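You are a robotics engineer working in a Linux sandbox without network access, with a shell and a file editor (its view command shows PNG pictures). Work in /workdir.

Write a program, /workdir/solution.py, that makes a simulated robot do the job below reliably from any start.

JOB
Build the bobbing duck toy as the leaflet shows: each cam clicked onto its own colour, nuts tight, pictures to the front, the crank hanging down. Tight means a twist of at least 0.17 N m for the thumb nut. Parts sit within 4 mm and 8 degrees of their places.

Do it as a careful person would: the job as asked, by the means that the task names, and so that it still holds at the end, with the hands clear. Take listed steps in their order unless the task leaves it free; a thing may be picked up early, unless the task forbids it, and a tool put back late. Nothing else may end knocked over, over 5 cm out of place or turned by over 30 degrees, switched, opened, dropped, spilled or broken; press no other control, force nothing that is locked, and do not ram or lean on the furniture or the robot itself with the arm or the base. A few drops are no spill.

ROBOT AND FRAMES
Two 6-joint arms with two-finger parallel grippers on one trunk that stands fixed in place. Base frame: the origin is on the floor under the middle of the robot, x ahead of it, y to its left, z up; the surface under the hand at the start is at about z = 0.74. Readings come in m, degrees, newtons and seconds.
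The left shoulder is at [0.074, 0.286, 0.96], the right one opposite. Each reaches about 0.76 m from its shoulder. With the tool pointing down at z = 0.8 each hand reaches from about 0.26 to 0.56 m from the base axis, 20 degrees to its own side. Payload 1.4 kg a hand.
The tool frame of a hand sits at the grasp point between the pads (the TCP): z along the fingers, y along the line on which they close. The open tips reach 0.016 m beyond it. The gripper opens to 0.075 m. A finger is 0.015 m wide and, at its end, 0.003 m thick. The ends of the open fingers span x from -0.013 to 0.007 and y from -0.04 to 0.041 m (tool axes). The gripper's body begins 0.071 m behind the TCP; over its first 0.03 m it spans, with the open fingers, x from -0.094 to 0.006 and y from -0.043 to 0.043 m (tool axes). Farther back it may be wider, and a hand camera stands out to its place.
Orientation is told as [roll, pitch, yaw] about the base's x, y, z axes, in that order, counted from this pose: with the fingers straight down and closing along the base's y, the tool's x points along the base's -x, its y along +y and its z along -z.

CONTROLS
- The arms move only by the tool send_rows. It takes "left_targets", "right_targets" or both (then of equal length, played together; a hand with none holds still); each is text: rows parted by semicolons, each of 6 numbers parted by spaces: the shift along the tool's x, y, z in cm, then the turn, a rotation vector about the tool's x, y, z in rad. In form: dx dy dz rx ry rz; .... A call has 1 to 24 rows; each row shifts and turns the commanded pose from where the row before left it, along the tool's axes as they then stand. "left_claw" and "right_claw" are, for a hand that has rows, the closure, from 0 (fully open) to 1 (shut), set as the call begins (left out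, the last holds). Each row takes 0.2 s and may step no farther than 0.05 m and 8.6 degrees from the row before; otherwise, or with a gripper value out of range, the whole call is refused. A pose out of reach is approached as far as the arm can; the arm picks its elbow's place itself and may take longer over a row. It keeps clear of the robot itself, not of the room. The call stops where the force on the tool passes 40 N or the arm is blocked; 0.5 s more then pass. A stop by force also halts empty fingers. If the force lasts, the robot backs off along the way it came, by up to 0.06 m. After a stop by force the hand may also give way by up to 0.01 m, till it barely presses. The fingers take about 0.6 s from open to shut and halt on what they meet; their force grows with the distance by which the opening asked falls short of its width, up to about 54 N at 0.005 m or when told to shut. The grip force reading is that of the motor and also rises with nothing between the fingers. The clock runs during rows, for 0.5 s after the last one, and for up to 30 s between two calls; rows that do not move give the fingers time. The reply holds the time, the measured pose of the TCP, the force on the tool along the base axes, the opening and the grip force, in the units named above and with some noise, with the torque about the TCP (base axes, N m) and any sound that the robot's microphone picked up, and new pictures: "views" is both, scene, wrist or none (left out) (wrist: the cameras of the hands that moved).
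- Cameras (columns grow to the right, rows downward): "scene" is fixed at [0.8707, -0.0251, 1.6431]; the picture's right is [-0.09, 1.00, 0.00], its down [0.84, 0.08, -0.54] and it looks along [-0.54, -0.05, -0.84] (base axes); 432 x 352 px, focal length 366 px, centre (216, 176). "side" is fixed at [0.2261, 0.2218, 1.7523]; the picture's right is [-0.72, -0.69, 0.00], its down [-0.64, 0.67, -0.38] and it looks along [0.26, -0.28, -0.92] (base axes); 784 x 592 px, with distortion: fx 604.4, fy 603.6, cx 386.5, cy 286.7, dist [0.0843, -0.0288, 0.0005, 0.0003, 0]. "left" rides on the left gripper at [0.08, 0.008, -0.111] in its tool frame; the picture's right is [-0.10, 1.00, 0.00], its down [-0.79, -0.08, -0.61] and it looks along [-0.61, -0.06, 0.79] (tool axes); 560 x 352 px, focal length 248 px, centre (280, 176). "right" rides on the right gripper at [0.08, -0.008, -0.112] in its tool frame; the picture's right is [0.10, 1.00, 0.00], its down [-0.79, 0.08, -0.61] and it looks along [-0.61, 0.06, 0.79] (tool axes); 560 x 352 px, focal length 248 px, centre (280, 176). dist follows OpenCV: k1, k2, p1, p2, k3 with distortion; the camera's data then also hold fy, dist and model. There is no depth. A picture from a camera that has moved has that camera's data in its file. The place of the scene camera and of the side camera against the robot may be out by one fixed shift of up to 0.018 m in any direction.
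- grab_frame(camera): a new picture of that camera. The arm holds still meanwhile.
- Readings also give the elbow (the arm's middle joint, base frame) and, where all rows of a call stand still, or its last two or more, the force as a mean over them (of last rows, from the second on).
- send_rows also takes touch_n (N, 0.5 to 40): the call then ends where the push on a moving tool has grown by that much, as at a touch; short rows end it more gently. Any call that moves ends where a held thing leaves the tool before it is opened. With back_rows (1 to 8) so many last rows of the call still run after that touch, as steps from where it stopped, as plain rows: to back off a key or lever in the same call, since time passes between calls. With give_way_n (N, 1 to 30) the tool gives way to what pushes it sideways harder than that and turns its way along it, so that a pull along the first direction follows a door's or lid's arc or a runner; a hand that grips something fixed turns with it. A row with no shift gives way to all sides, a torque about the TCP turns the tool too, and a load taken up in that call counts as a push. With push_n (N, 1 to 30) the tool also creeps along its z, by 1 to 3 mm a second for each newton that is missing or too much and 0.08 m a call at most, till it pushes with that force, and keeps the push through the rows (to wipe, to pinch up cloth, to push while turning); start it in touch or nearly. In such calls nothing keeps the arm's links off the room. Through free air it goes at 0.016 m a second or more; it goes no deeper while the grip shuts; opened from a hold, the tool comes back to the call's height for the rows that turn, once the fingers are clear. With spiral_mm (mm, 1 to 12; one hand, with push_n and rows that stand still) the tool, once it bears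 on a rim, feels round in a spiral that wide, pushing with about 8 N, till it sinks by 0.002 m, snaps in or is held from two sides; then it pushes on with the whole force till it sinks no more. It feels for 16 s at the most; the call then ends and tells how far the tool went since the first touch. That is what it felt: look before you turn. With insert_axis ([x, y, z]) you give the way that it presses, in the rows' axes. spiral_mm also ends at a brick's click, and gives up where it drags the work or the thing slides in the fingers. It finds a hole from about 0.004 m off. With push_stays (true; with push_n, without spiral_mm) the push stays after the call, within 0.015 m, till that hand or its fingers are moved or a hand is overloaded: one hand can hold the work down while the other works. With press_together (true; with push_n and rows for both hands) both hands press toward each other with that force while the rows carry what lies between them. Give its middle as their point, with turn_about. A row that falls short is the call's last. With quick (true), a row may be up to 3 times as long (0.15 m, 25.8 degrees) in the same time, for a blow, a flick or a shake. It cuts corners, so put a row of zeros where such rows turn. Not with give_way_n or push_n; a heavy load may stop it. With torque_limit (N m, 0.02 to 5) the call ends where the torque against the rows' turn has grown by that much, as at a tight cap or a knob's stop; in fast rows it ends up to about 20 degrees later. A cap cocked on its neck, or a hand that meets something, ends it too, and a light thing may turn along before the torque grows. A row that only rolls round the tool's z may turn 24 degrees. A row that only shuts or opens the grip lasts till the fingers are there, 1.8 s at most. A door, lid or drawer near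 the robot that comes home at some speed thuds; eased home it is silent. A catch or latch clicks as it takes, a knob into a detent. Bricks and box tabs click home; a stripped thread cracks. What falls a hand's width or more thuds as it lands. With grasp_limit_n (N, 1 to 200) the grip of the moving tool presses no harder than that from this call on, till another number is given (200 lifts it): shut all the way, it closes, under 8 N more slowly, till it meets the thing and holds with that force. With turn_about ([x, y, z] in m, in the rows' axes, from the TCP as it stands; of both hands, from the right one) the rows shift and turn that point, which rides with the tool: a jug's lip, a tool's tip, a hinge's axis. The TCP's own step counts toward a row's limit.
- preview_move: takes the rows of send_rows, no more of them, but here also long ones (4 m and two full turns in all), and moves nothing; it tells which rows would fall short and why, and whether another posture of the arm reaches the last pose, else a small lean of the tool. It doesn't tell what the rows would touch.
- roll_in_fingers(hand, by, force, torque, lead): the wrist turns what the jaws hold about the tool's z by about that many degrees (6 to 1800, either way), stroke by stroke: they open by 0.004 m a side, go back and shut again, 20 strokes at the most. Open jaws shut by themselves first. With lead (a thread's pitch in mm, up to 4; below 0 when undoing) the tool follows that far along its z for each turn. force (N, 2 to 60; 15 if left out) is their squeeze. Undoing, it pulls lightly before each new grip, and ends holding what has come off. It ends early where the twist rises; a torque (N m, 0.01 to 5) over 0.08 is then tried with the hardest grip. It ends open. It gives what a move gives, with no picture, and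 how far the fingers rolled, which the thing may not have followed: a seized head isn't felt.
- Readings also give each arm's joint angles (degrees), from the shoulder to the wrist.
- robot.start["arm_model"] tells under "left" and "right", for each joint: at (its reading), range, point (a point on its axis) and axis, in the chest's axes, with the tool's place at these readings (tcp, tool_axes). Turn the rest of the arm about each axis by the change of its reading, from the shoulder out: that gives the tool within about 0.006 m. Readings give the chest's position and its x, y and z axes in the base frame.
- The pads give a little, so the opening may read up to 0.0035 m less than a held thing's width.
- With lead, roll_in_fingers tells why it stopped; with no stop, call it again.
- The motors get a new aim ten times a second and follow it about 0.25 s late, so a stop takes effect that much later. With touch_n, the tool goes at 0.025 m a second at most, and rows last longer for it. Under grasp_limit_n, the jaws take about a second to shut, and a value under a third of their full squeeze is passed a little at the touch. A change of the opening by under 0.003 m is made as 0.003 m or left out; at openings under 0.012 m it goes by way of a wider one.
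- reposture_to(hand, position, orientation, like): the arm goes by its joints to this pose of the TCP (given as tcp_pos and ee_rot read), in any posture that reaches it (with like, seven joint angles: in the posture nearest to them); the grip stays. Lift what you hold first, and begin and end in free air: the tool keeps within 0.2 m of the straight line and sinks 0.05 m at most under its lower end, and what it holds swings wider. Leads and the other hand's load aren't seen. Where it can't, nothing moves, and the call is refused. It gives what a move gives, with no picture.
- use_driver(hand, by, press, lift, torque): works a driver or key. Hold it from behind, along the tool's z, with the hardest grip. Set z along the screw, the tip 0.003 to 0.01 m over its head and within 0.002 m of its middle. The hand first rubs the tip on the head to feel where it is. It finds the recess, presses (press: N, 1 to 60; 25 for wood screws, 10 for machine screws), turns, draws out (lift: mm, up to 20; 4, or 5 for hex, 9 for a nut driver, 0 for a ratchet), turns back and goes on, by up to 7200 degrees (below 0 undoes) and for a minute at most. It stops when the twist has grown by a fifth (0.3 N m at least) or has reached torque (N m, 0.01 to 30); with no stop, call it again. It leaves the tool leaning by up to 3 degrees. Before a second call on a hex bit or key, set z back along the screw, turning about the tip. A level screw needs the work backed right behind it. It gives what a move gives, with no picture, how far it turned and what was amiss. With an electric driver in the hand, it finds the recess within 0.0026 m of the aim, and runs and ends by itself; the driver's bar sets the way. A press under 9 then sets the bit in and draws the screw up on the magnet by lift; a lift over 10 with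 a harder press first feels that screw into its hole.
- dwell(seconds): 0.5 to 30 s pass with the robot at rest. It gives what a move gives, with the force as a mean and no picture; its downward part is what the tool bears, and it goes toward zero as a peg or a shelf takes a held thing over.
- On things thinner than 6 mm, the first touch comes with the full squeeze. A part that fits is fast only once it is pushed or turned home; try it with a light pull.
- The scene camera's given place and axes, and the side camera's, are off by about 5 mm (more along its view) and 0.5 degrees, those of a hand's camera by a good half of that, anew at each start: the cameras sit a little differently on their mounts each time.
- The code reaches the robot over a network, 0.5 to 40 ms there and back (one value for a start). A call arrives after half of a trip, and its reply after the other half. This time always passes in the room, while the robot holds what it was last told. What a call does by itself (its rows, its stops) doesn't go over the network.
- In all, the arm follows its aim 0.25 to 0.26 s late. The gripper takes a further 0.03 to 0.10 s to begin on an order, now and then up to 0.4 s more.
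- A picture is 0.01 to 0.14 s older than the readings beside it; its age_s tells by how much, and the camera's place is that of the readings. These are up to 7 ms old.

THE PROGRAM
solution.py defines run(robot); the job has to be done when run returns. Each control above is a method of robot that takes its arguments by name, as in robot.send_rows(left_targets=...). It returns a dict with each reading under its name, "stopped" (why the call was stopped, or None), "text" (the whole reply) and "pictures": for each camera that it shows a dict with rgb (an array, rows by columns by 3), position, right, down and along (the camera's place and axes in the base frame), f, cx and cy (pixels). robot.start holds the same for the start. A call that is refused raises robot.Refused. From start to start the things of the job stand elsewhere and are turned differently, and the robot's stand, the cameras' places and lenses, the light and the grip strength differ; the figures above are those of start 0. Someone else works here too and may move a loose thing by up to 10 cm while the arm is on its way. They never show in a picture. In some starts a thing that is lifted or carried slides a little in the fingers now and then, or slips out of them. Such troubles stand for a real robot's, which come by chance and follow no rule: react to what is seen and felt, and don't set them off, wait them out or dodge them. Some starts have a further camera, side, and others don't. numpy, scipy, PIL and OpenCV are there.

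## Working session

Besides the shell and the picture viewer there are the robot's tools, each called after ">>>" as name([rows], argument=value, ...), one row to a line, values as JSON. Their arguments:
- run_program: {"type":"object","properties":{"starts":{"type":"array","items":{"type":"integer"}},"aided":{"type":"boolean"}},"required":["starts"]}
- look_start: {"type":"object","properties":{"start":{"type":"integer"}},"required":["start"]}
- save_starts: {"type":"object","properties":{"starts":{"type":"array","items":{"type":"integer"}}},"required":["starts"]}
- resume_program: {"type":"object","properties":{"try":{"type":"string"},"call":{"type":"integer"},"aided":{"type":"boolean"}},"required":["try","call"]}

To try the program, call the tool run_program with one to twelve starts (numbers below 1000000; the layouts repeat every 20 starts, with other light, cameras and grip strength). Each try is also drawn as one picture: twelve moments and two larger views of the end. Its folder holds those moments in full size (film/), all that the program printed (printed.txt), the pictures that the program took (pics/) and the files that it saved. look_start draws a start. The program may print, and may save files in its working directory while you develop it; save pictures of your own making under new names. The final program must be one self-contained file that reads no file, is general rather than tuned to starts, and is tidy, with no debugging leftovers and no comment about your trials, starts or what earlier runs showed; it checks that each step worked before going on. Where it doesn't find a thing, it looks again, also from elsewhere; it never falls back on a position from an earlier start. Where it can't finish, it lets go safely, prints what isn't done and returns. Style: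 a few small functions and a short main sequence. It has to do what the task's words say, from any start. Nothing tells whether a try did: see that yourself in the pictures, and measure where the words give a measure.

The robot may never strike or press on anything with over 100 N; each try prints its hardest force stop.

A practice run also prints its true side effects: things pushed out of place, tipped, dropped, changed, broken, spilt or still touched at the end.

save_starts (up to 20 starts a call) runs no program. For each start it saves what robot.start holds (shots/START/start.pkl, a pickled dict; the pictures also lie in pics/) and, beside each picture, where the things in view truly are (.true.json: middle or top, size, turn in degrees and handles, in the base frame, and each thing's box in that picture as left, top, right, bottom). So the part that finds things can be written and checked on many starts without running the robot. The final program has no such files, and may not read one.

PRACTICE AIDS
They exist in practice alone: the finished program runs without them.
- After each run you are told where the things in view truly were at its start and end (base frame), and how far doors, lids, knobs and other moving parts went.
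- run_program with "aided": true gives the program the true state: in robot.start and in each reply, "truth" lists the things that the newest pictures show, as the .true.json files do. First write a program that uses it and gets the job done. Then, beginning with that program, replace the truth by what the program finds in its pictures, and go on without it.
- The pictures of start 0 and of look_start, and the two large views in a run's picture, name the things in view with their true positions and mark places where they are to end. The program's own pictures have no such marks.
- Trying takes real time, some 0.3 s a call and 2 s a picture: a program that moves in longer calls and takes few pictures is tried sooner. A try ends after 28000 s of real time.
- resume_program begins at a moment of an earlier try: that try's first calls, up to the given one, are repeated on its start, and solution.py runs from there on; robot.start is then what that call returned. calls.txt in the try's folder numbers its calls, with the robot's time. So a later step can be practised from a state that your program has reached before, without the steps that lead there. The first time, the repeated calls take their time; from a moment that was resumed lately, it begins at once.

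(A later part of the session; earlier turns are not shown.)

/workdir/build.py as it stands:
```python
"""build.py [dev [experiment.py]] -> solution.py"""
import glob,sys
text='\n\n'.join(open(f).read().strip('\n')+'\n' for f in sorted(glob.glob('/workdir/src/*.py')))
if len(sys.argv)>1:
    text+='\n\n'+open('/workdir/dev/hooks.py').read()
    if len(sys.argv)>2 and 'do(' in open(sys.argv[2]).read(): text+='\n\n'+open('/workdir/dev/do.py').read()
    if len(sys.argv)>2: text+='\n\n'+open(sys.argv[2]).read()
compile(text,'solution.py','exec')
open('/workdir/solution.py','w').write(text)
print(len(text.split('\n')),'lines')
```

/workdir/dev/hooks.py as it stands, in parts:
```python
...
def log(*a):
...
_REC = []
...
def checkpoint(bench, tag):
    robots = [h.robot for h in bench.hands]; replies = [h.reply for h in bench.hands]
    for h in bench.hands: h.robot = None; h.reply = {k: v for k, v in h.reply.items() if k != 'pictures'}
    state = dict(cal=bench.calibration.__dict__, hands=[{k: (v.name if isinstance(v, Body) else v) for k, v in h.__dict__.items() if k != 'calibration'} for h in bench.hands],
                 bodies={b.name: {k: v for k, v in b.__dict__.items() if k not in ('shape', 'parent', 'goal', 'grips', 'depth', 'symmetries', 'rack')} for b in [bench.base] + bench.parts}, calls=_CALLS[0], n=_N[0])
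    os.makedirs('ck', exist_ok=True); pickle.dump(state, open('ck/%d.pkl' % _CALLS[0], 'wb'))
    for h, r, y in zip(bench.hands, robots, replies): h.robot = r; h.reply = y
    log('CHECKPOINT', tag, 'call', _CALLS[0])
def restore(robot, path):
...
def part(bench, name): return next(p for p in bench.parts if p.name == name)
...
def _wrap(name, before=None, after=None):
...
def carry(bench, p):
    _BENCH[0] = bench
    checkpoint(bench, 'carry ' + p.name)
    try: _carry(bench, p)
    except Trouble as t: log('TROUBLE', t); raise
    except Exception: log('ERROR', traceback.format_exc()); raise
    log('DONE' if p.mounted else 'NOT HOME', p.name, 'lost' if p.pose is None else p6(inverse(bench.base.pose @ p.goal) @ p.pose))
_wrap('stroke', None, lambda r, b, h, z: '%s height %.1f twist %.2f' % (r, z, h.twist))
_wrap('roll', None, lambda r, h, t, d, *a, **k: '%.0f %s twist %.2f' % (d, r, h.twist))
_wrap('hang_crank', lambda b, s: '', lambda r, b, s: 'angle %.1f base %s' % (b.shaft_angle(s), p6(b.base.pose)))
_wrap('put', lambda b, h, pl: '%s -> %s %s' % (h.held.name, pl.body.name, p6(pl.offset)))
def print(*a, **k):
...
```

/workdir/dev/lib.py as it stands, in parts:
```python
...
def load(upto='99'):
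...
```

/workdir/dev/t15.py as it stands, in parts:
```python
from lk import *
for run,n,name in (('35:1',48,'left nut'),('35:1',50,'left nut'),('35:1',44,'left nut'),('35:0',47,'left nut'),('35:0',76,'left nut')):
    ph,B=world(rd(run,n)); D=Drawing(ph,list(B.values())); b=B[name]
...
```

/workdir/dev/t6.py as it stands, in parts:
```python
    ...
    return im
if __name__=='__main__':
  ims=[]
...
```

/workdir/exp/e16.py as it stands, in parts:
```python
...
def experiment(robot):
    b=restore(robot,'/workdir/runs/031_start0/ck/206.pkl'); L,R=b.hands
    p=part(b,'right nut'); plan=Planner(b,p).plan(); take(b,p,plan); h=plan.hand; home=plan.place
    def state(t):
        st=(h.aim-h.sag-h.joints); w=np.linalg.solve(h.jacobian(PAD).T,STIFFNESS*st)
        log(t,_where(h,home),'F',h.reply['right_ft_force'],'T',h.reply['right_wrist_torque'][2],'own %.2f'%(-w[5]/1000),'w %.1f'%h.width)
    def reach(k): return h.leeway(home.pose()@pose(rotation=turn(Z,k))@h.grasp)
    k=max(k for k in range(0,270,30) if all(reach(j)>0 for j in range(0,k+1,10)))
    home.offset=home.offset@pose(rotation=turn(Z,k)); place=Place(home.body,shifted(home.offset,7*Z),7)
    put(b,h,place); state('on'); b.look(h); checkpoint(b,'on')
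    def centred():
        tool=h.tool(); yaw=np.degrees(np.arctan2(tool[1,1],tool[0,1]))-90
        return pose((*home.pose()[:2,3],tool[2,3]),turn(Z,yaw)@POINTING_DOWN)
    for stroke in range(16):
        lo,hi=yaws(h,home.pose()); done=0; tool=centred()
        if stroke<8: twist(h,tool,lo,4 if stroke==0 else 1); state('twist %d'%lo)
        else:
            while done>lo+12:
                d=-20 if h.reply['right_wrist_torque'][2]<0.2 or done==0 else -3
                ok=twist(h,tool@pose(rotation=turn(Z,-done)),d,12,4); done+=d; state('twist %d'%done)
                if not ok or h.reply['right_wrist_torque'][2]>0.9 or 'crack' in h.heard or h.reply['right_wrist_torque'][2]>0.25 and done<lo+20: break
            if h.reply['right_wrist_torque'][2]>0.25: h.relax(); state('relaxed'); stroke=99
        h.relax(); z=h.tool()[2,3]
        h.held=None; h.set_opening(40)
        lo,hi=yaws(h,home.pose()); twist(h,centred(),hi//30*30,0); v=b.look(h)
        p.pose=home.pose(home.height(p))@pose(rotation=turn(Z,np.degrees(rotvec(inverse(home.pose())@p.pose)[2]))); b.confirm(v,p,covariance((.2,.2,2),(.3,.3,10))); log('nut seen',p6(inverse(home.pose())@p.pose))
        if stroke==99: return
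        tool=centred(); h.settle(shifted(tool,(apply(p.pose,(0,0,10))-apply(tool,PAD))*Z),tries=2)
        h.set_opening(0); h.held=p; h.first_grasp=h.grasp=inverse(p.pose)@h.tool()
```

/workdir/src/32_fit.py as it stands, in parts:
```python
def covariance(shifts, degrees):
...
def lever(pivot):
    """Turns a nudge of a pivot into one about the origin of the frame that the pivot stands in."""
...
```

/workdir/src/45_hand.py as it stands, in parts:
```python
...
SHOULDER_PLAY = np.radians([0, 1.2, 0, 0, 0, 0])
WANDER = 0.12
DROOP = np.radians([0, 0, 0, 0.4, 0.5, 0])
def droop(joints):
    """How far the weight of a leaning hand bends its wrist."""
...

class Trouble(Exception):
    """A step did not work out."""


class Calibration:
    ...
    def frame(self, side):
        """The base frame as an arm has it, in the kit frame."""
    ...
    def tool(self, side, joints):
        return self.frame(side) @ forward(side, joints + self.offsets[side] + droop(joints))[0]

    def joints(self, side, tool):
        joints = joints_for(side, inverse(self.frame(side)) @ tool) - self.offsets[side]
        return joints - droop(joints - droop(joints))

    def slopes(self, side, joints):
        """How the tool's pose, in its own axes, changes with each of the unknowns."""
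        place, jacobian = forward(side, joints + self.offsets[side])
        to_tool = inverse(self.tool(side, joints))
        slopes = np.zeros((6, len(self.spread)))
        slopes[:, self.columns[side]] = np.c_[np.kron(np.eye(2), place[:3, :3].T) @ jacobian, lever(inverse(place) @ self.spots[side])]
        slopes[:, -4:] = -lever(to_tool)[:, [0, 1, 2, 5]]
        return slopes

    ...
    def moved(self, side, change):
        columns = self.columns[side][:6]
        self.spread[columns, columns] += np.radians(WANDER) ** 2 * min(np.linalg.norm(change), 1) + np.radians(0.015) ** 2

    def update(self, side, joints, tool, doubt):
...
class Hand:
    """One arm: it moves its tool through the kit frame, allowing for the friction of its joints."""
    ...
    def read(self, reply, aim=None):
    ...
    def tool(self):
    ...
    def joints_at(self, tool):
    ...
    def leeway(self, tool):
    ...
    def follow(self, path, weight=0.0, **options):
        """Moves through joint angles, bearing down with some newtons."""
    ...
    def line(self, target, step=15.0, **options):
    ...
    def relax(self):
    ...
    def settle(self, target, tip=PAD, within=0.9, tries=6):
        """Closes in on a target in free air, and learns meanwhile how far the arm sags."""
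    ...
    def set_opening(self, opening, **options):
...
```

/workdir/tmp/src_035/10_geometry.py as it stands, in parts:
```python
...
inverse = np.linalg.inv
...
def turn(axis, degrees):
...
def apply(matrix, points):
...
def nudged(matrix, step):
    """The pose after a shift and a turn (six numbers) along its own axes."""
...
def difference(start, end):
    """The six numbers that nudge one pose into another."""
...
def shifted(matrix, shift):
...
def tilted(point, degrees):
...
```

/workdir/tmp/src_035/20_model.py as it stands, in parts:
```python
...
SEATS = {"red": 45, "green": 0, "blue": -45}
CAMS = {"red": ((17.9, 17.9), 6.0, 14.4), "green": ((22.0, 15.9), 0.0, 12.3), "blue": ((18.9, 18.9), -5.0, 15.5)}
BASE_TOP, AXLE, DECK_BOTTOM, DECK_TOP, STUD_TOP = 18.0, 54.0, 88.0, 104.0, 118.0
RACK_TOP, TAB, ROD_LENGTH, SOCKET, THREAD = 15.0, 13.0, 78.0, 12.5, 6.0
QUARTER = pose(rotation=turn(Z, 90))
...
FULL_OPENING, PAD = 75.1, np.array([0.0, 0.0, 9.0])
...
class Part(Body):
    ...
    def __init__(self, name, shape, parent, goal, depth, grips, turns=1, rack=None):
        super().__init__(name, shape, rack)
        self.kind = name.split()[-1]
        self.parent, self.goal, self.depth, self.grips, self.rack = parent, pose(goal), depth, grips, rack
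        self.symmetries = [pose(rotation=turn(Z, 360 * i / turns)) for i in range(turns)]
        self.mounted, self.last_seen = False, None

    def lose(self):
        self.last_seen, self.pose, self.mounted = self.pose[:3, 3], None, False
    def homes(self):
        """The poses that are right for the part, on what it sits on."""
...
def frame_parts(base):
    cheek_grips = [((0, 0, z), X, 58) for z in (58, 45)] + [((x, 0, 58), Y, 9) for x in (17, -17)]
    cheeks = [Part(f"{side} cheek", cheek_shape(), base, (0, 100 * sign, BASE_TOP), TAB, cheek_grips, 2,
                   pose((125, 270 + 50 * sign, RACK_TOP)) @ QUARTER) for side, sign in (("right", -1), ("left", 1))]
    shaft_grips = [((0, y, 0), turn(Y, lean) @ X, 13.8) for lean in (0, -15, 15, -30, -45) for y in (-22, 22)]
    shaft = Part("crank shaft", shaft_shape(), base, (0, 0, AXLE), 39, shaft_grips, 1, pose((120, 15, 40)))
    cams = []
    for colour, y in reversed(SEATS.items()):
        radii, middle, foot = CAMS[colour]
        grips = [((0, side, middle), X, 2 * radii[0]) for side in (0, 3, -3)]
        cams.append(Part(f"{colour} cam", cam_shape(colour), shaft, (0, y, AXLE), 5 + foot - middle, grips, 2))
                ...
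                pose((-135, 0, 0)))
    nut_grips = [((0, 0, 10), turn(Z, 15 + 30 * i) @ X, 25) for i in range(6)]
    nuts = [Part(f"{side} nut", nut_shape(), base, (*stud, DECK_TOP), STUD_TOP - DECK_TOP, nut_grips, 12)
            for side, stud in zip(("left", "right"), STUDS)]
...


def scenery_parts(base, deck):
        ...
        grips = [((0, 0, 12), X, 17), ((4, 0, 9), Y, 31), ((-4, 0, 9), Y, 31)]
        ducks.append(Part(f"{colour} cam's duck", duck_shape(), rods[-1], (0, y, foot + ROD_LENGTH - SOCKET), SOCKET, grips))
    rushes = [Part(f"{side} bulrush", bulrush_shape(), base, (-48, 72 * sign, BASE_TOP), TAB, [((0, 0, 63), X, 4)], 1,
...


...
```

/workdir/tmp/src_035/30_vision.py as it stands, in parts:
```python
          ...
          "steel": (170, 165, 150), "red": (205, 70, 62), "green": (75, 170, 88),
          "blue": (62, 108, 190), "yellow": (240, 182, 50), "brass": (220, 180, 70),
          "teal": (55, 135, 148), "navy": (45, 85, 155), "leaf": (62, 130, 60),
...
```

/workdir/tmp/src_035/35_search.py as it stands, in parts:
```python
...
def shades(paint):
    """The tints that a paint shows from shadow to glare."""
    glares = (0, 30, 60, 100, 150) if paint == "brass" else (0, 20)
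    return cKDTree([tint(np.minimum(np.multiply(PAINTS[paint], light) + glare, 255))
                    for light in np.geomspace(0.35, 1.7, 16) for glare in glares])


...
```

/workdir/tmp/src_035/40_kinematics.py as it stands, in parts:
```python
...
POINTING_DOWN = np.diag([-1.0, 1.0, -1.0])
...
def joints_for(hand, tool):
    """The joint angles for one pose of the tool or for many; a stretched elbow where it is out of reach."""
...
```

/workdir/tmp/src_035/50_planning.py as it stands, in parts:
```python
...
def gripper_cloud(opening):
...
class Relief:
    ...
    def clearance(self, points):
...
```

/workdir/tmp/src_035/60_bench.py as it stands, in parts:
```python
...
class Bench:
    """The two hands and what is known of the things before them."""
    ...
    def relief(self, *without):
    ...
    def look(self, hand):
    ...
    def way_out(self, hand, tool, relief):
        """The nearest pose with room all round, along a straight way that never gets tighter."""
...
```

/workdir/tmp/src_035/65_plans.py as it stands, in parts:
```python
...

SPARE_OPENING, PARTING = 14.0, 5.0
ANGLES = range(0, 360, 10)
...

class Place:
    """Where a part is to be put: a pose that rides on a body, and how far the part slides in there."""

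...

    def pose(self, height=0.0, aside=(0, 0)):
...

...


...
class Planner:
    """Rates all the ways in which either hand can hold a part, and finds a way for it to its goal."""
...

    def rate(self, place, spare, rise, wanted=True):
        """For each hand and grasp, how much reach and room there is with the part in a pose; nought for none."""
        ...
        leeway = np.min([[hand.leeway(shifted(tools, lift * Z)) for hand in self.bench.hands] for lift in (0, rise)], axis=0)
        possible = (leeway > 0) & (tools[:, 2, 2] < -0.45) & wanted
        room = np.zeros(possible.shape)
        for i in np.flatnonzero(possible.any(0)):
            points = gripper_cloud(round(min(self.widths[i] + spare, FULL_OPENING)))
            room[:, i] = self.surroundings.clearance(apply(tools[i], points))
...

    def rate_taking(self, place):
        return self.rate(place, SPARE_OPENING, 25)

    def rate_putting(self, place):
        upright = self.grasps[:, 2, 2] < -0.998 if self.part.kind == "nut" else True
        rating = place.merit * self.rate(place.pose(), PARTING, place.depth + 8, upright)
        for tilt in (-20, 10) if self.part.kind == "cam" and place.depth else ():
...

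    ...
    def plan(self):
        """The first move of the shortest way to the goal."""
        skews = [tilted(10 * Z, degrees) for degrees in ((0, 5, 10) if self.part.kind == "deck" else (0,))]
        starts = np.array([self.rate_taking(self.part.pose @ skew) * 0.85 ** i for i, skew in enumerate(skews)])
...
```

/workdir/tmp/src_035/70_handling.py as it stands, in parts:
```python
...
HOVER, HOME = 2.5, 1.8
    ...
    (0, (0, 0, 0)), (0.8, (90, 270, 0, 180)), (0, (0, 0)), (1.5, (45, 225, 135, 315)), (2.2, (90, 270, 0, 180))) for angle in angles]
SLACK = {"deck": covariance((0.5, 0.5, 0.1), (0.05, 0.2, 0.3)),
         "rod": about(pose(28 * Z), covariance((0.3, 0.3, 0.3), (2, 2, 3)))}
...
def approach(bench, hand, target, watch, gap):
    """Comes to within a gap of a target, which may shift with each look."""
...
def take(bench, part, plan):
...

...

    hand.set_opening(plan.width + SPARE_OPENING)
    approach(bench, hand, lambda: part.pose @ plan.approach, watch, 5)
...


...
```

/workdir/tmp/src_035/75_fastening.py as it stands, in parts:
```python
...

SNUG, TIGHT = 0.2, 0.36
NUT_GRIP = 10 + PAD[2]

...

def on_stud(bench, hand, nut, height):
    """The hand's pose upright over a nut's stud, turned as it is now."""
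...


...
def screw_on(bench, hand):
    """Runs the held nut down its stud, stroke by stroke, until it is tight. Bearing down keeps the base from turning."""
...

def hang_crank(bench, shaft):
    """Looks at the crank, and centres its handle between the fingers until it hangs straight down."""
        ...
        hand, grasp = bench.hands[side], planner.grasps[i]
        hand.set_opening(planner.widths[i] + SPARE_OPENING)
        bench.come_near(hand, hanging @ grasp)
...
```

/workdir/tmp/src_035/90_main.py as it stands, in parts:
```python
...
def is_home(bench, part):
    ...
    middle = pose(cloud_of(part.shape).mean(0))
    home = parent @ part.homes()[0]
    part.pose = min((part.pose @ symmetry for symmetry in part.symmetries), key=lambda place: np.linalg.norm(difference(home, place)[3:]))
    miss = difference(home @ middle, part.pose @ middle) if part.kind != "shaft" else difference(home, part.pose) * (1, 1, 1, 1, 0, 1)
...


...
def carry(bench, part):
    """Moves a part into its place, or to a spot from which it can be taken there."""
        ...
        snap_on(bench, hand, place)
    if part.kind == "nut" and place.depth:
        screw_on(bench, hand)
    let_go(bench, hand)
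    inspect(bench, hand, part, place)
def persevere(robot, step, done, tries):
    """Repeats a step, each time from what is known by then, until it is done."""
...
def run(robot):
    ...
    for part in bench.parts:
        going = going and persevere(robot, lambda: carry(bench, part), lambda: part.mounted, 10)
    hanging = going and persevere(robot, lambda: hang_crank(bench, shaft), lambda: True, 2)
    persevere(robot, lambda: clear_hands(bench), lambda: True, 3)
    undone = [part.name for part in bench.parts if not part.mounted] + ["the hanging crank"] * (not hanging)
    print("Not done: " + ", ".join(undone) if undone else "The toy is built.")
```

```bash
cd /workdir && python3 - <<'EOF'
def sub(p,a,b,n=1):
    s=open(p).read(); assert s.count(a)>=1,(p,a); assert n!=1 or s.count(a)==1,(p,a,s.count(a)); open(p,'w').write(s.replace(a,b))
p='src/45_hand.py'; s=open(p).read()
a=s.index('WANDER = 0.12'); b=s.index('class Trouble'); s=s[:a]+'\n\n'+s[b:]; open(p,'w').write(s)
sub(p,' + droop(joints))[0]',')[0]')
sub(p,'''        joints = joints_for(side, inverse(self.frame(side)) @ tool) - self.offsets[side]
        return joints - droop(joints - droop(joints))''','''        return joints_for(side, inverse(self.frame(side)) @ tool) - self.offsets[side]''')
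sub(p,'np.radians(WANDER)','np.radians(0.13)')
sub(p,'''        to_tool = inverse(self.tool(side, joints))
''','')
sub(p,'-lever(to_tool)','-lever(inverse(self.frame(side) @ place))')
sub('src/30_vision.py','"brass": (220, 180, 70)','"brass": (220, 172, 58)')
sub('src/35_search.py','''    glares = (0, 30, 60, 100, 150) if paint == "brass" else (0, 20)
''','''    darkest, glares = (0.2, (0, 30, 60, 100, 150)) if paint == "brass" else (0.35, (0, 20))
''')
sub('src/35_search.py','np.geomspace(0.35, 1.7, 16)','np.geomspace(darkest, 1.7, 20)')
p='src/65_plans.py'
sub(p,'SPARE_OPENING, PARTING = 14.0, 5.0','PARTING = 5.0')
sub(p,'''class Place:''','''def opening_for(width):
    return min(width + 14, 66)


class Place:''')
sub(p,'def rate(self, place, spare, rise, wanted=True):','def rate(self, place, opening, rise):')
sub(p,' & (tools[:, 2, 2] < -0.45) & wanted',' & (tools[:, 2, 2] < -0.45)')
sub(p,'gripper_cloud(round(min(self.widths[i] + spare, FULL_OPENING)))','gripper_cloud(round(opening(self.widths[i])))')
sub(p,'self.rate(place, SPARE_OPENING, 25)','self.rate(place, opening_for, 25)')
sub(p,'''        upright = self.grasps[:, 2, 2] < -0.998 if self.part.kind == "nut" else True
        rating = place.merit * self.rate(place.pose(), PARTING, place.depth + 8, upright)''','''        rating = place.merit * self.rate(place.pose(), lambda width: width + PARTING, place.depth + 8)''')
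sub(p,'''        skews = [tilted(10 * Z, degrees) for degrees in ((0, 5, 10) if self.part.kind == "deck" else (0,))]''','''        skews = [tilted((33, 0, 3), degrees) for degrees in ((0, 3, 6, 9) if self.part.kind == "deck" else (0,))]''')
sub('src/70_handling.py','plan.width + SPARE_OPENING','opening_for(plan.width)',0)
sub('src/70_handling.py','''SLACK = {"deck": covariance((0.5, 0.5, 0.1), (0.05, 0.2, 0.3)),''','''SLACK = {"deck": covariance((0.5, 0.5, 0.1), (0.05, 0.2, 0.3)), "nut": covariance((0.5, 0.5, 1.5), (1, 1, 5)),''')
p='src/75_fastening.py'; s=open(p).read()
a=s.index('def on_stud'); b=s.index('def hang_crank')
s=s[:a]+'''def on_nut(bench, nut, heading):
    """The hand's pose on a nut: it leans so that the wrist stays over the stud."""
    nut.pose = bench.base.pose @ nut.goal @ pose(max(THREAD - nut.turned / 360, 0) * Z)
    return nut.pose @ pose(11 * Z, turn(Z, heading) @ turn(Y, -15) @ POINTING_DOWN) @ pose(-PAD)


def sweep(bench, hand, nut):
    """The longest clockwise run of headings through which a hand can turn a nut, from one pair of flats to another."""
    runs = itertools.groupby(range(270, -270, -5), lambda heading: hand.leeway(on_nut(bench, nut, heading)) > 1)
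    longest = max((list(headings) for reached, headings in runs if reached), key=len, default=[0])
    return longest[:(len(longest) - 1) // 6 * 6 + 1]


def stroke(bench, hand, nut, headings):
    """Turns the gripped nut, in ever shorter steps as it comes down; true once it is tight."""
    stiff = 0
    while headings:
        count = 1 if stiff else 3 if nut.turned > FREE_RUN else 14
        steps, headings = headings[:count], headings[count:]
        nut.turned += 5 * len(steps)
        hand.follow([hand.joints_at(on_nut(bench, nut, heading)) for heading in steps], 7 if count > 3 else 14)
        stiff = (stiff + 1) * (hand.twist > SNUG)
        if stiff > 1 and hand.twist > TIGHT or stiff > 6:
            return True
    return False


def tighten(bench, nut):
    """Runs a nut down its stud, stroke by stroke, until it is tight. Bearing down keeps the base from turning."""
    hand = max(bench.hands, key=lambda hand: len(sweep(bench, hand, nut)))
    first, *headings = sweep(bench, hand, nut)
    hand.set_opening(opening_for(NUT_WIDTH))
    approach(bench, hand, lambda: on_nut(bench, nut, first), lambda view: None, 5)
    for _ in range(24):
        hand.settle(on_nut(bench, nut, first), within=1.1, tries=3)
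        hand.set_opening(0)
        gripped = abs(hand.width - NUT_WIDTH) < 4
        nut.tight = gripped and stroke(bench, hand, nut, headings)
        hand.relax()
        hand.set_opening(opening_for(NUT_WIDTH))
        if nut.tight or not gripped:
            break
        hand.follow([hand.joints_at(on_nut(bench, nut, heading)) for heading in [first, *headings][-4::-3]], quick=True)
        bench.look(hand)
    hand.line(bench.way_out(hand, hand.tool(), bench.relief()), 6)
    if not nut.tight:
        raise Trouble(f"the {nut.name} is not tight")


'''+s[b:]
s=s.replace('''SNUG, TIGHT = 0.2, 0.36
NUT_GRIP = 10 + PAD[2]''','''SNUG, TIGHT = 0.2, 0.34
FREE_RUN = 360 * (THREAD - 1)''').replace('planner.widths[i] + SPARE_OPENING','opening_for(planner.widths[i])')
open(p,'w').write(s)
p='src/20_model.py'
sub(p,'RACK_TOP, TAB, ROD_LENGTH, SOCKET, THREAD = 15.0, 13.0, 78.0, 12.5, 6.0','RACK_TOP, TAB, ROD_LENGTH, SOCKET, THREAD, NUT_WIDTH = 15.0, 13.0, 78.0, 12.5, 6.0, 25.0')
sub(p,'@ X, 25) for i in range(6)]','@ X, NUT_WIDTH) for i in range(6)]')
sub(p,'''        self.mounted, self.last_seen = False, None
''','''        self.mounted, self.last_seen = False, None
        self.turned, self.tight = 0.0, False
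''')
p='src/90_main.py'
sub(p,'''    if part.kind == "nut" and place.depth:
        screw_on(bench, hand)
''','')
sub(p,'''    home = parent @ part.homes()[0]
''','''    home = parent @ part.homes()[0] @ pose(THREAD * Z * (part.kind == "nut"))
''')
sub(p,'''        going = going and persevere(robot, lambda: carry(bench, part), lambda: part.mounted, 10)
''','''        going = going and persevere(robot, lambda: carry(bench, part), lambda: part.mounted, 10)
        if part.kind == "nut":
            going = going and persevere(robot, lambda: tighten(bench, part), lambda: part.tight, 3)
''')
sub(p,'if not part.mounted] +','if not part.mounted or part.kind == "nut" and not part.tight] +')
p='dev/hooks.py'
sub(p,'''_wrap('stroke', None, lambda r, b, h, z: '%s height %.1f twist %.2f' % (r, z, h.twist))
_wrap('roll', None, lambda r, h, t, d, *a, **k: '%.0f %s twist %.2f' % (d, r, h.twist))
''','''_stroke = stroke
def stroke(b, h, nut, headings):
    n = len(_REC); r = _stroke(b, h, nut, headings)
    log('stroke', h.side[0], r, 'turned', nut.turned, 'w %.1f' % h.width, ' '.join('%.2f' % x['torque'][2] for x in _REC[n:])); return r
_tighten = tighten
def tighten(bench, p):
    checkpoint(bench, 'tighten ' + p.name)
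    try: _tighten(bench, p)
    except Trouble as t: log('TROUBLE', t); raise
    except Exception: log('ERROR', traceback.format_exc()); raise
''')
EOF
cat > dev/ed.py <<'EOF'
def sub(p,a,b,n=1):
    p='/workdir/'+p; s=open(p).read(); assert s.count(a)>=1,(p,a); assert n!=1 or s.count(a)==1,(p,a,s.count(a)); open(p,'w').write(s.replace(a,b))
def cut(p,a,b,new):
    p='/workdir/'+p; s=open(p).read(); i=s.index(a); j=s.index(b,i) if b else len(s); open(p,'w').write(s[:i]+new+s[j:])
EOF
cat > dev/feas.py <<'EOF'
from lib import *
G=load('79'); globals().update(G)
np.set_printoptions(precision=1,suppress=True,linewidth=200)
def bench(c,seed=None):
    init=Hand.__init__
    def fake(self,robot,side,cal): self.side,self.calibration,self.held,self.sag=side,cal,None,0
    Hand.__init__=fake; b=Bench(None); Hand.__init__=init
    cal=b.calibration; cal.kit=pose((*c,749)); B={p.name:p for p in b.parts}
    if seed is not None:
        step=np.random.default_rng(seed).multivariate_normal(np.zeros(28),cal.spread)
        for name,columns in cal.columns.items():
            cal.offsets[name]=cal.offsets[name]+step[columns[:6]]; cal.footings[name]=nudged(cal.footings[name],step[columns[6:]])
    for c,y in(('red',-335),('blue',-270),('green',-205)): B[c+' cam'].pose=pose((50,y,CAMS[c][2]-CAMS[c][1]))
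    B['left nut'].pose=pose((-135,-225,0)); B['right nut'].pose=pose((-135,-305,0))
    for c,p in zip(SEATS,((-35,-201),(-55,-273),(-35,-345))): B[c+" cam's duck"].pose=pose((*p,0))
    return b,B
centres=[(359,-110),(359,-60),(359,90),(409,-60),(409,40),(459,-60),(459,-10)]
def describe(b,p,pl):
    h=pl.hand; t0,t1=p.pose@pl.approach,pl.place.pose()@pl.grasp; R=b.relief(p)
    return '%s%s w%2d t%2d L%2d/%2d c%d/%d'%(h.side[0],'*' if pl.place.body is b.mat else ' ',pl.width,np.degrees(np.arccos(-t0[2,2].clip(-1,1))),min(99,h.leeway(t0)),h.leeway(shifted(t1,(pl.place.depth+8)*Z)),min(9,R.clearance(apply(t0,gripper_cloud(round(opening_for(pl.width)))))),min(9,R.clearance(apply(t1,gripper_cloud(round(min(75,pl.width+6)))))))
if __name__=='__main__':
    print(centres); W=[bench(c) for c in centres]
    for k in range(len(W[0][0].parts)):
        out=[]; t=time.time()
        for b,B in W:
            p=b.parts[k]
            if len(sys.argv)<2 or p.kind in sys.argv[1:]:
                try: out.append(describe(b,p,Planner(b,p).plan()))
                except (Trouble,ValueError): out.append('none'.ljust(23))
            p.pose=p.goal; p.mounted=True
        if out: print('%-12s'%p.name[:12].replace("cam's",''),'|'.join(out),'%.0fs'%(time.time()-t),flush=True)
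EOF
cd dev && python3 feas.py deck nut cheek; cat > t20.py <<'EOF'
from feas import *
for c in ((359,-110),(359,-60),(359,-10),(359,40),(359,90)):
    out=[]
    for seed in range(24):
        b,B=bench(c,seed)
        for p in b.parts[:6]: p.pose=p.goal; p.mounted=True
        P=Planner(b,B['pond deck']); P.stops=lambda:[]
        try: pl=P.plan(); out.append(pl.hand.side[0]+'%.0f'%np.degrees(np.linalg.norm(difference(pl.approach,pl.grasp)[3:])))
        except Trouble: out.append('--')
    print(c,*out)
b,B=bench((459,-60),1)
for n in ('left nut','right nut'): print([(s[0],s[-1]) for s in [sweep(b,h,B[n]) for h in b.hands]])
EOF
python3 t20.py
```

```text
[(359, -110), (359, -60), (359, 90), (409, -60), (409, 40), (459, -60), (459, -10)]
right cheek  r  w58 t50 L10/20 c9/9|l  w58 t30 L21/ 7 c9/9|l  w58 t 0 L 9/ 9 c9/9|l  w58 t40 L21/ 8 c9/2|l  w58 t20 L14/ 8 c9/9|l  w58 t40 L16/ 0 c9/2|l  w58 t40 L17/ 7 c9/2 2s
left cheek   l  w58 t 0 L 8/ 9 c9/9|l  w58 t 0 L 9/14 c9/9|l  w58 t 9 L13/24 c9/9|l  w58 t 9 L 8/13 c9/9|l  w58 t20 L14/20 c9/9|l  w58 t30 L13/13 c9/9|l  w58 t30 L14/15 c9/9 2s
pond deck    r  w58 t 3 L28/17 c2/9|r  w58 t 3 L25/14 c2/9|l  w58 t 3 L27/16 c2/9|r  w58 t 0 L23/ 9 c3/9|l  w58 t 0 L21/ 7 c3/9|r  w58 t 9 L23/ 6 c2/9|r  w58 t20 L22/ 6 c1/9 2s
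left nut     r  w25 t 0 L14/ 9 c3/7|r  w25 t 0 L15/ 9 c3/7|l  w25 t20 L12/12 c5/9|r  w25 t 0 L26/ 3 c3/7|l  w25 t20 L 8/17 c1/7|r  w25 t20 L26/ 4 c1/7|r  w25 t29 L23/ 3 c1/7 5s
right nut    r  w25 t 0 L28/21 c3/7|r  w25 t 0 L21/20 c3/7|r  w25 t 0 L16/10 c3/7|r  w25 t 0 L31/16 c3/7|r  w25 t 0 L26/10 c3/7|r  w25 t 0 L28/10 c3/7|r  w25 t 0 L29/ 8 c3/7 5s
(359, -110) r0 l3 l0 r0 r0 r0 r6 l3 r3 r3 r0 l0 r0 l0 l9 l0 r0 r9 l0 l0 r0 r0 r3 l0
(359, -60) r0 l3 l0 r3 r0 r0 r6 l3 r3 r3 r0 l0 r0 l0 l9 l0 r0 l9 l0 l0 r0 r0 r3 l3
(359, -10) r0 l3 l0 r3 r0 r0 r6 l3 r3 r3 r0 l0 r0 l0 l9 l0 r0 l9 l0 l0 r0 r0 r3 l3
(359, 40) l0 l3 l0 l3 l0 l0 r6 l3 r3 r3 r0 l0 l0 l0 l9 l0 l0 l9 l0 l0 l0 r0 r3 l3
(359, 90) l0 l0 l0 l0 l0 l0 r6 l3 r3 r3 r0 l0 l0 l0 l9 l0 l0 l6 l0 l3 l0 r0 r3 l3
[(30, -90), (85, -5)]
[(0, 0), (130, -80)]
```

```bash
cd /workdir && python3 build.py dev && python3 -c "import runpy; runpy.run_path('solution.py')"
```

```text
2081 lines
```

>>> run_program(starts=[10,7,1,9,13,16])

```text
start 10: the program ran to its end; ended at 2261 s after 1238 calls; force stops 0; side effects: none; picture: runs/036_start10/film.png
truly, at the start (base frame, m): side cheek middle [0.584, 0.26, 0.792], turned -90.0 degrees; side cheek middle [0.584, 0.16, 0.792], turned -90.0 degrees; crankshaft middle [0.579, -0.061, 0.778], turned -90.0 degrees; pond deck middle [0.324, -0.06, 0.757], turned -90.0 degrees; push rod middle [0.584, -0.27, 0.789], turned -90.0 degrees; rod duck middle [0.427, -0.246, 0.765], turned 71.0 degrees; push rod middle [0.584, -0.33, 0.789], turned -90.0 degrees; rod duck middle [0.426, -0.313, 0.765], turned 103.0 degrees; push rod middle [0.584, -0.39, 0.789], turned -90.0 degrees; rod duck middle [0.424, -0.403, 0.765], turned -90.0 degrees; teal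 wave crest middle [0.449, 0.23, 0.767], turned -90.0 degrees; blue wave crest middle [0.514, 0.23, 0.772], turned -90.0 degrees; bulrush middle [0.379, 0.275, 0.793], turned -90.0 degrees; bulrush middle [0.379, 0.145, 0.793], turned -90.0 degrees; card frog middle [0.379, 0.21, 0.774], turned -90.0 degrees; red cam middle [0.509, -0.395, 0.765], turned -90.0 degrees
truly, at the end (base frame, m): side cheek middle [0.462, 0.043, 0.795], turned -179.0 degrees; side cheek middle [0.465, -0.156, 0.795], turned -179.0 degrees; crankshaft middle [0.464, -0.073, 0.792], turned -89.0 degrees; pond deck middle [0.463, -0.056, 0.845], turned -89.0 degrees; push rod middle [0.461, -0.01, 0.866], turned -89.0 degrees; rod duck middle [0.427, -0.246, 0.765], turned 71.0 degrees; push rod middle [0.462, -0.057, 0.858], turned -89.0 degrees; rod duck middle [0.458, -0.005, 0.909], turned -90.0 degrees; push rod middle [0.463, -0.102, 0.855], turned -89.0 degrees; rod duck middle [0.424, -0.403, 0.765], turned -90.0 degrees; teal wave crest middle [0.444, -0.056, 0.856], turned -89.0 degrees; blue wave crest middle [0.482, -0.055, 0.861], turned -89.0 degrees; bulrush middle [0.379, 0.275, 0.793], turned -90.0 degrees; bulrush middle [0.379, 0.145, 0.793], turned -90.0 degrees; card frog middle [0.379, 0.21, 0.774], turned -90.0 degrees; red cam middle [0.463, -0.012, 0.811], turned 91.0 degrees
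Not done: red cam's duck, green cam's duck, blue cam's duck, right bulrush, left bulrush, card frog, the hanging crank

start 7: the program ran to its end; ended at 1857 s after 1268 calls; force stops 0; side effects: none; picture: runs/036_start7/film.png
truly, at the start (base frame, m): side cheek middle [0.484, 0.21, 0.792], turned -90.0 degrees; side cheek middle [0.484, 0.11, 0.792], turned -90.0 degrees; crankshaft middle [0.479, -0.111, 0.778], turned -90.0 degrees; pond deck middle [0.224, -0.11, 0.757], turned -90.0 degrees; push rod middle [0.484, -0.32, 0.789], turned -90.0 degrees; rod duck middle [0.309, -0.3, 0.765], turned -67.0 degrees; push rod middle [0.484, -0.38, 0.789], turned -90.0 degrees; rod duck middle [0.332, -0.368, 0.765], turned -90.0 degrees; push rod middle [0.484, -0.44, 0.789], turned -90.0 degrees; rod duck middle [0.324, -0.453, 0.765], turned -90.0 degrees; teal wave crest middle [0.349, 0.18, 0.767], turned -90.0 degrees; blue wave crest middle [0.414, 0.18, 0.772], turned -90.0 degrees; bulrush middle [0.279, 0.225, 0.793], turned -90.0 degrees; bulrush middle [0.279, 0.095, 0.793], turned -90.0 degrees; card frog middle [0.279, 0.16, 0.774], turned -90.0 degrees; red cam middle [0.409, -0.445, 0.765], turned -90.0 degrees
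truly, at the end (base frame, m): side cheek middle [0.359, -0.013, 0.795], turned -179.0 degrees; side cheek middle [0.361, -0.213, 0.795], turned 1.0 degrees; crankshaft middle [0.36, -0.129, 0.792], turned -89.0 degrees; pond deck middle [0.36, -0.112, 0.845], turned -89.0 degrees; push rod middle [0.484, -0.321, 0.789], turned -90.0 degrees; rod duck middle [0.309, -0.301, 0.765], turned -67.0 degrees; push rod middle [0.484, -0.381, 0.789], turned -90.0 degrees; rod duck middle [0.332, -0.369, 0.765], turned -90.0 degrees; push rod middle [0.484, -0.441, 0.789], turned -90.0 degrees; rod duck middle [0.324, -0.454, 0.765], turned -90.0 degrees; teal wave crest middle [0.341, -0.112, 0.856], turned -89.0 degrees; blue wave crest middle [0.414, 0.179, 0.772], turned -90.0 degrees; bulrush middle [0.279, 0.224, 0.793], turned -90.0 degrees; bulrush middle [0.279, 0.094, 0.793], turned -90.0 degrees; card frog middle [0.279, 0.159, 0.774], turned -90.0 degrees; red cam middle [0.36, -0.069, 0.811], turned 91.0 degrees
Not done: teal wave, navy wave, red cam's rod, green cam's rod, blue cam's rod, red cam's duck, green cam's duck, blue cam's duck, right bulrush, left bulrush, card frog, the hanging crank

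start 1: the program ran to its end; ended at 1659 s after 1085 calls; force stops 1, the hardest at 40 N; side effects: none; picture: runs/036_start1/film.png
truly, at the start (base frame, m): side cheek middle [0.534, 0.36, 0.792], turned -90.0 degrees; side cheek middle [0.534, 0.26, 0.792], turned -90.0 degrees; crankshaft middle [0.529, 0.039, 0.778], turned -90.0 degrees; pond deck middle [0.274, 0.04, 0.757], turned -90.0 degrees; push rod middle [0.534, -0.17, 0.789], turned -90.0 degrees; rod duck middle [0.368, -0.175, 0.765], turned -112.0 degrees; push rod middle [0.534, -0.23, 0.789], turned -90.0 degrees; rod duck middle [0.391, -0.231, 0.765], turned 156.0 degrees; push rod middle [0.534, -0.29, 0.789], turned -90.0 degrees; rod duck middle [0.36, -0.292, 0.765], turned 6.0 degrees; teal wave crest middle [0.399, 0.33, 0.767], turned -90.0 degrees; blue wave crest middle [0.464, 0.33, 0.772], turned -90.0 degrees; bulrush middle [0.329, 0.375, 0.793], turned -90.0 degrees; bulrush middle [0.329, 0.245, 0.793], turned -90.0 degrees; card frog middle [0.329, 0.31, 0.774], turned -90.0 degrees; red cam middle [0.459, -0.295, 0.765], turned -90.0 degrees
truly, at the end (base frame, m): side cheek middle [0.41, 0.131, 0.795], turned -166.0 degrees; side cheek middle [0.458, -0.063, 0.795], turned -166.0 degrees; crankshaft middle [0.438, 0.019, 0.792], turned -76.0 degrees; pond deck middle [0.433, 0.034, 0.845], turned -76.0 degrees; push rod middle [0.534, -0.17, 0.789], turned -90.0 degrees; rod duck middle [0.369, -0.175, 0.765], turned -112.0 degrees; push rod middle [0.534, -0.23, 0.789], turned -90.0 degrees; rod duck middle [0.391, -0.231, 0.765], turned 156.0 degrees; push rod middle [0.534, -0.29, 0.789], turned -90.0 degrees; rod duck middle [0.36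, -0.292, 0.765], turned 6.0 degrees; teal wave crest middle [0.415, 0.03, 0.856], turned -76.0 degrees; blue wave crest middle [0.448, 0.045, 0.871], turned -76.0 degrees; bulrush middle [0.329, 0.375, 0.793], turned -90.0 degrees; bulrush middle [0.329, 0.245, 0.793], turned -90.0 degrees; card frog middle [0.329, 0.31, 0.774], turned -90.0 degrees; red cam middle [0.423, 0.078, 0.811], turned 103.0 degrees
Not done: navy wave, red cam's rod, green cam's rod, blue cam's rod, red cam's duck, green cam's duck, blue cam's duck, right bulrush, left bulrush, card frog, the hanging crank

start 9: the program ran to its end; ended at 1188 s after 778 calls; force stops 0; side effects: none; picture: runs/036_start9/film.png
truly, at the start (base frame, m): side cheek middle [0.484, 0.31, 0.792], turned -90.0 degrees; side cheek middle [0.484, 0.21, 0.792], turned -90.0 degrees; crankshaft middle [0.479, -0.011, 0.778], turned -90.0 degrees; pond deck middle [0.224, -0.01, 0.757], turned -90.0 degrees; push rod middle [0.484, -0.22, 0.789], turned -90.0 degrees; rod duck middle [0.324, -0.209, 0.765], turned -90.0 degrees; push rod middle [0.484, -0.28, 0.789], turned -90.0 degrees; rod duck middle [0.304, -0.281, 0.765], turned -90.0 degrees; push rod middle [0.484, -0.34, 0.789], turned -90.0 degrees; rod duck middle [0.324, -0.353, 0.765], turned -90.0 degrees; teal wave crest middle [0.349, 0.28, 0.767], turned -90.0 degrees; blue wave crest middle [0.414, 0.28, 0.772], turned -90.0 degrees; bulrush middle [0.279, 0.325, 0.793], turned -90.0 degrees; bulrush middle [0.279, 0.195, 0.793], turned -90.0 degrees; card frog middle [0.279, 0.26, 0.774], turned -90.0 degrees; red cam middle [0.409, -0.345, 0.765], turned -90.0 degrees
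truly, at the end (base frame, m): side cheek middle [0.421, 0.13, 0.795], turned 173.0 degrees; side cheek middle [0.395, -0.068, 0.795], turned 173.0 degrees; crankshaft middle [0.401, 0.016, 0.793], turned -97.0 degrees; pond deck middle [0.225, -0.008, 0.757], turned -90.0 degrees; push rod middle [0.485, -0.218, 0.789], turned -90.0 degrees; rod duck middle [0.325, -0.207, 0.765], turned -90.0 degrees; push rod middle [0.485, -0.278, 0.789], turned -90.0 degrees; rod duck middle [0.305, -0.279, 0.765], turned -90.0 degrees; push rod middle [0.485, -0.338, 0.789], turned -90.0 degrees; rod duck middle [0.325, -0.351, 0.765], turned -90.0 degrees; teal wave crest middle [0.35, 0.282, 0.767], turned -90.0 degrees; blue wave crest middle [0.415, 0.282, 0.772], turned -90.0 degrees; bulrush middle [0.281, 0.327, 0.793], turned -90.0 degrees; bulrush middle [0.28, 0.197, 0.793], turned -90.0 degrees; card frog middle [0.28, 0.262, 0.774], turned -90.0 degrees; red cam middle [0.275, -0.191, 0.765], turned -103.0 degrees
Not done: red cam, pond deck, left nut, right nut, teal wave, navy wave, red cam's rod, green cam's rod, blue cam's rod, red cam's duck, green cam's duck, blue cam's duck, right bulrush, left bulrush, card frog, the hanging crank

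start 13: the program ran to its end; ended at 1528 s after 880 calls; force stops 0; side effects: none; picture: runs/036_start13/film.png
truly, at the start (base frame, m): side cheek middle [0.534, 0.31, 0.792], turned -90.0 degrees; side cheek middle [0.534, 0.21, 0.792], turned -90.0 degrees; crankshaft middle [0.529, -0.011, 0.778], turned -90.0 degrees; pond deck middle [0.274, -0.01, 0.757], turned -90.0 degrees; push rod middle [0.534, -0.22, 0.789], turned -90.0 degrees; rod duck middle [0.374, -0.209, 0.765], turned -90.0 degrees; push rod middle [0.534, -0.28, 0.789], turned -90.0 degrees; rod duck middle [0.338, -0.298, 0.765], turned -134.0 degrees; push rod middle [0.534, -0.34, 0.789], turned -90.0 degrees; rod duck middle [0.374, -0.353, 0.765], turned -90.0 degrees; teal wave crest middle [0.399, 0.28, 0.767], turned -90.0 degrees; blue wave crest middle [0.464, 0.28, 0.772], turned -90.0 degrees; bulrush middle [0.329, 0.325, 0.793], turned -90.0 degrees; bulrush middle [0.329, 0.195, 0.793], turned -90.0 degrees; card frog middle [0.329, 0.26, 0.774], turned -90.0 degrees; red cam middle [0.459, -0.345, 0.765], turned -90.0 degrees
truly, at the end (base frame, m): side cheek middle [0.412, 0.092, 0.795], turned 180.0 degrees; side cheek middle [0.412, -0.108, 0.795], turned -180.0 degrees; crankshaft middle [0.412, -0.023, 0.792], turned -90.0 degrees; pond deck middle [0.412, -0.008, 0.845], turned -90.0 degrees; push rod middle [0.412, 0.038, 0.866], turned -88.0 degrees; rod duck middle [0.362, -0.178, 0.757], turned -69.0 degrees; push rod middle [0.412, -0.008, 0.858], turned 0.0 degrees; rod duck middle [0.414, 0.039, 0.908], turned -86.0 degrees; push rod middle [0.411, -0.053, 0.855], turned 0.0 degrees; rod duck middle [0.374, -0.353, 0.765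], turned -90.0 degrees; teal wave crest middle [0.392, -0.008, 0.856], turned -90.0 degrees; blue wave crest middle [0.431, -0.008, 0.861], turned -90.0 degrees; bulrush middle [0.329, 0.325, 0.793], turned -90.0 degrees; bulrush middle [0.329, 0.195, 0.793], turned -90.0 degrees; card frog middle [0.329, 0.26, 0.774], turned -90.0 degrees; red cam middle [0.412, 0.038, 0.811], turned 90.0 degrees
Not done: green cam's duck, blue cam's duck, right bulrush, left bulrush, card frog, the hanging crank

start 16: the program ran to its end; ended at 1448 s after 785 calls; force stops 0; side effects: none; picture: runs/036_start16/film.png
truly, at the start (base frame, m): side cheek middle [0.484, 0.36, 0.792], turned -90.0 degrees; side cheek middle [0.484, 0.26, 0.792], turned -90.0 degrees; crankshaft middle [0.479, 0.04, 0.778], turned -90.0 degrees; pond deck middle [0.224, 0.04, 0.757], turned -90.0 degrees; push rod middle [0.484, -0.17, 0.789], turned -90.0 degrees; rod duck middle [0.324, -0.159, 0.765], turned -90.0 degrees; push rod middle [0.484, -0.23, 0.789], turned -90.0 degrees; rod duck middle [0.323, -0.245, 0.765], turned 39.0 degrees; push rod middle [0.484, -0.29, 0.789], turned -90.0 degrees; rod duck middle [0.324, -0.303, 0.765], turned -90.0 degrees; teal wave crest middle [0.349, 0.33, 0.767], turned -90.0 degrees; blue wave crest middle [0.414, 0.33, 0.772], turned -90.0 degrees; bulrush middle [0.279, 0.375, 0.793], turned -90.0 degrees; bulrush middle [0.279, 0.245, 0.793], turned -90.0 degrees; card frog middle [0.279, 0.31, 0.774], turned -90.0 degrees; red cam middle [0.409, -0.295, 0.765], turned -90.0 degrees
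truly, at the end (base frame, m): side cheek middle [0.36, 0.14, 0.795], turned -179.0 degrees; side cheek middle [0.363, -0.06, 0.795], turned -179.0 degrees; crankshaft middle [0.362, 0.025, 0.792], turned -89.0 degrees; pond deck middle [0.36, 0.041, 0.845], turned -89.0 degrees; push rod middle [0.358, 0.086, 0.866], turned -179.0 degrees; rod duck middle [0.324, -0.159, 0.765], turned -90.0 degrees; push rod middle [0.36, 0.041, 0.858], turned 1.0 degrees; rod duck middle [0.324, -0.245, 0.765], turned 39.0 degrees; push rod middle [0.361, -0.004, 0.855], turned 1.0 degrees; rod duck middle [0.248, -0.091, 0.765], turned 120.0 degrees; teal wave crest middle [0.341, 0.041, 0.856], turned -89.0 degrees; blue wave crest middle [0.379, 0.041, 0.861], turned -89.0 degrees; bulrush middle [0.279, 0.375, 0.793], turned -90.0 degrees; bulrush middle [0.279, 0.245, 0.793], turned -90.0 degrees; card frog middle [0.279, 0.31, 0.774], turned -90.0 degrees; red cam middle [0.361, 0.085, 0.811], turned 91.0 degrees
Not done: red cam's duck, green cam's duck, blue cam's duck, right bulrush, left bulrush, card frog, the hanging crank
```

```bash
cd /workdir; cat > dev/sm.py <<'EOF'
"""sm.py RUN [starts]: compact summary"""
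import sys,glob,re
for d in sorted(glob.glob('/workdir/runs/%03d_start*'%int(sys.argv[1])),key=lambda d:int(d.split('start')[1])):
    if len(sys.argv)>2 and d.split('start')[1] not in sys.argv[2:]: continue
    out=[];pecks=0;last=None;n=0
    for l in open(d+'/log.txt'):
        m=re.match(r'\[(\d+) (\d+)\] (.*)',l)
        if not m: continue
        c,t,x=m.groups()
        if x.startswith('hook_on [') or x.startswith('slide_in [') and 'cam' not in cur.split()[-1:]: pecks+=1
        if x.startswith('CHECKPOINT'): cur=x.split(' call')[0]
        s=None
        if x.startswith('DONE'): s=''.join(w[:4] if i else w[0] for i,w in enumerate(x[5:].split(' (')[0].replace("cam's ",'').split()))+'%d'%pecks; pecks=0
        elif x.startswith('NOT HOME'): s='\n  [%s] %s p%d'%(c,x,pecks); pecks=0
        elif x.startswith(('TROUBLE','ERROR')): s='\n  [%s] %s p%d'%(c,x.replace('TROUBLE ','!'),pecks); pecks=0
        elif x.startswith('END'): s='\n  t=%s %s'%(t,x)
        elif x.startswith('SOUND') and 'snap' not in x: s='<%s>'%x[15:-2]
        elif x.startswith('STOPPED'): s='<stop@%s>'%c
        if s and s.split('] ')[-1]==last and s.startswith('\n'): out.append('+')
        elif s: out.append(s); last=s.split('] ')[-1]
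    print('==',d.split('/')[-1],*out)
EOF
python3 dev/sm.py 36
```

```text
== 036_start1 rchee1 lchee2 cshaf1 bcam2 gcam15 rcam1 pdeck1 lnut1 rnut1 <stop@560> 
  [565] !the right nut is not tight p0 twave1 
  [744] NOT HOME navy wave (-1.4 2.3 -3.9 | 1.2 -0.2 -0.1) p1 
  [781] NOT HOME navy wave (-1.0 -3.8 3.6 | -3.6 -1.4 0.8) p1 
  [793] !the navy wave has slid in the fingers p0 
  [895] NOT HOME navy wave (-0.8 -0.6 6.1 | -1.6 0.3 -0.4) p5 
  [922] NOT HOME navy wave (-0.6 1.9 4.0 | 1.9 -0.6 -0.0) p1 
  [950] NOT HOME navy wave (-0.9 1.2 3.8 | 1.7 -0.0 -0.5) p1 
  [977] NOT HOME navy wave (-0.9 1.3 4.1 | 1.8 -0.2 -0.2) p1 
  [1012] NOT HOME navy wave (-1.1 0.2 3.8 | 1.0 -1.7 0.1) p1 
  [1048] NOT HOME navy wave (-0.9 -3.1 4.3 | 0.1 0.4 -1.0) p1 
  [1084] NOT HOME navy wave (-1.4 1.3 4.1 | 1.5 -2.3 -0.6) p1 
  t=1659 END real 2088 cpu 122
== 036_start7 rchee1 lchee1 cshaf1 bcam2 gcam2 rcam1 pdeck1 
  [214] !the left nut is not where it was p0 lnut1 rnut1 
  [695] NOT HOME teal wave (-0.9 0.7 6.6 | -0.6 1.8 0.0) p8 
  [934] NOT HOME teal wave (-2.0 2.5 4.4 | 0.6 -0.4 1.0) p10 
  [984] NOT HOME teal wave (-0.6 1.1 4.5 | -0.6 -0.1 1.7) p2 
  [1024] NOT HOME teal wave (-1.5 0.7 4.3 | -2.0 2.6 0.7) p2 
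  [1057] NOT HOME teal wave (-0.4 2.2 4.2 | -2.2 -0.4 1.8) p1 
  [1107] NOT HOME teal wave (-0.2 1.0 4.4 | -2.6 -1.1 1.5) p2 
  [1156] NOT HOME teal wave (-0.7 0.7 4.1 | -1.4 -0.1 1.1) p2 
  [1190] NOT HOME teal wave (-0.5 1.9 4.2 | -2.0 -0.2 1.4) p1 
  [1244] NOT HOME teal wave (-1.3 2.2 -5.8 | 0.9 1.2 0.5) p2 
  [1266] NOT HOME teal wave (-1.1 1.4 -5.9 | 0.2 0.5 0.5) p1 
  t=1857 END real 2549 cpu 113
== 036_start9 rchee4 lchee1 cshaf1 bcam1 gcam4 
  [340] !the red cam does not go in p17 + + 
  [667] NOT HOME red cam (-83.6 -238.7 -45.2 | 3.7 -1.7 -6.6) p0 
  [770] !the red cam has slid in the fingers p8 
  [770] !no way was found to carry the red cam p0 + + + + <stop@772> 
  t=1188 END real 1737 cpu 221
== 036_start10 rchee1 lchee3 cshaf1 bcam1 gcam1 
  [168] !the red cam is not where it was p0 rcam4 pdeck1 lnut1 
  [475] !the right nut is not where it was p0 rnut1 twave1 nwave1 rrod7 grod1 brod1 
  [851] NOT HOME red cam's duck (0.4 0.5 -0.5 | -0.0 1.3 8.2) p3 
  [904] NOT HOME red cam's duck (-0.3 2.3 -0.2 | 1.7 1.6 6.8) p4 
  [909] !the red cam's duck is not where it was p0 
  [955] !the red cam's duck was not found p0 + + + + + + 
  t=2261 END real 2274 cpu 231
== 036_start13 rchee1 lchee1 cshaf1 bcam1 gcam2 rcam5 pdeck1 lnut1 rnut1 twave1 nwave1 rrod1 grod8 brod2 rduck3 
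  [795] !the green cam's duck is not where it was p0 
  [823] NOT HOME green cam's duck (-84.6 -176.9 -126.6 | -80.8 60.4 80.6) p1 
  [831] !the green cam's duck was missed p0 
  [846] !the green cam's duck is not seen between the fingers p0 + 
  [850] !the green cam's duck has slid in the fingers p0 <stop@855> 
  [856] !the green cam's duck slipped out of the fingers p0 
  [865] !the green cam's duck is not where it was p0 + + 
  t=1528 END real 1784 cpu 200
== 036_start16 rchee1 lchee2 cshaf1 bcam1 gcam1 rcam3 
  [216] !the pond deck was missed p0 pdeck1 lnut1 rnut1 twave1 nwave1 rrod1 grod1 brod1 
  [708] !the red cam's duck is not where it was p0 
  [753] !the red cam's duck was not found p0 
  [772] !the red cam's duck has slid in the fingers p0 + + + 
  [778] !no way was found to carry the red cam's duck p0 + + + 
  t=1448 END real 1761 cpu 200
```

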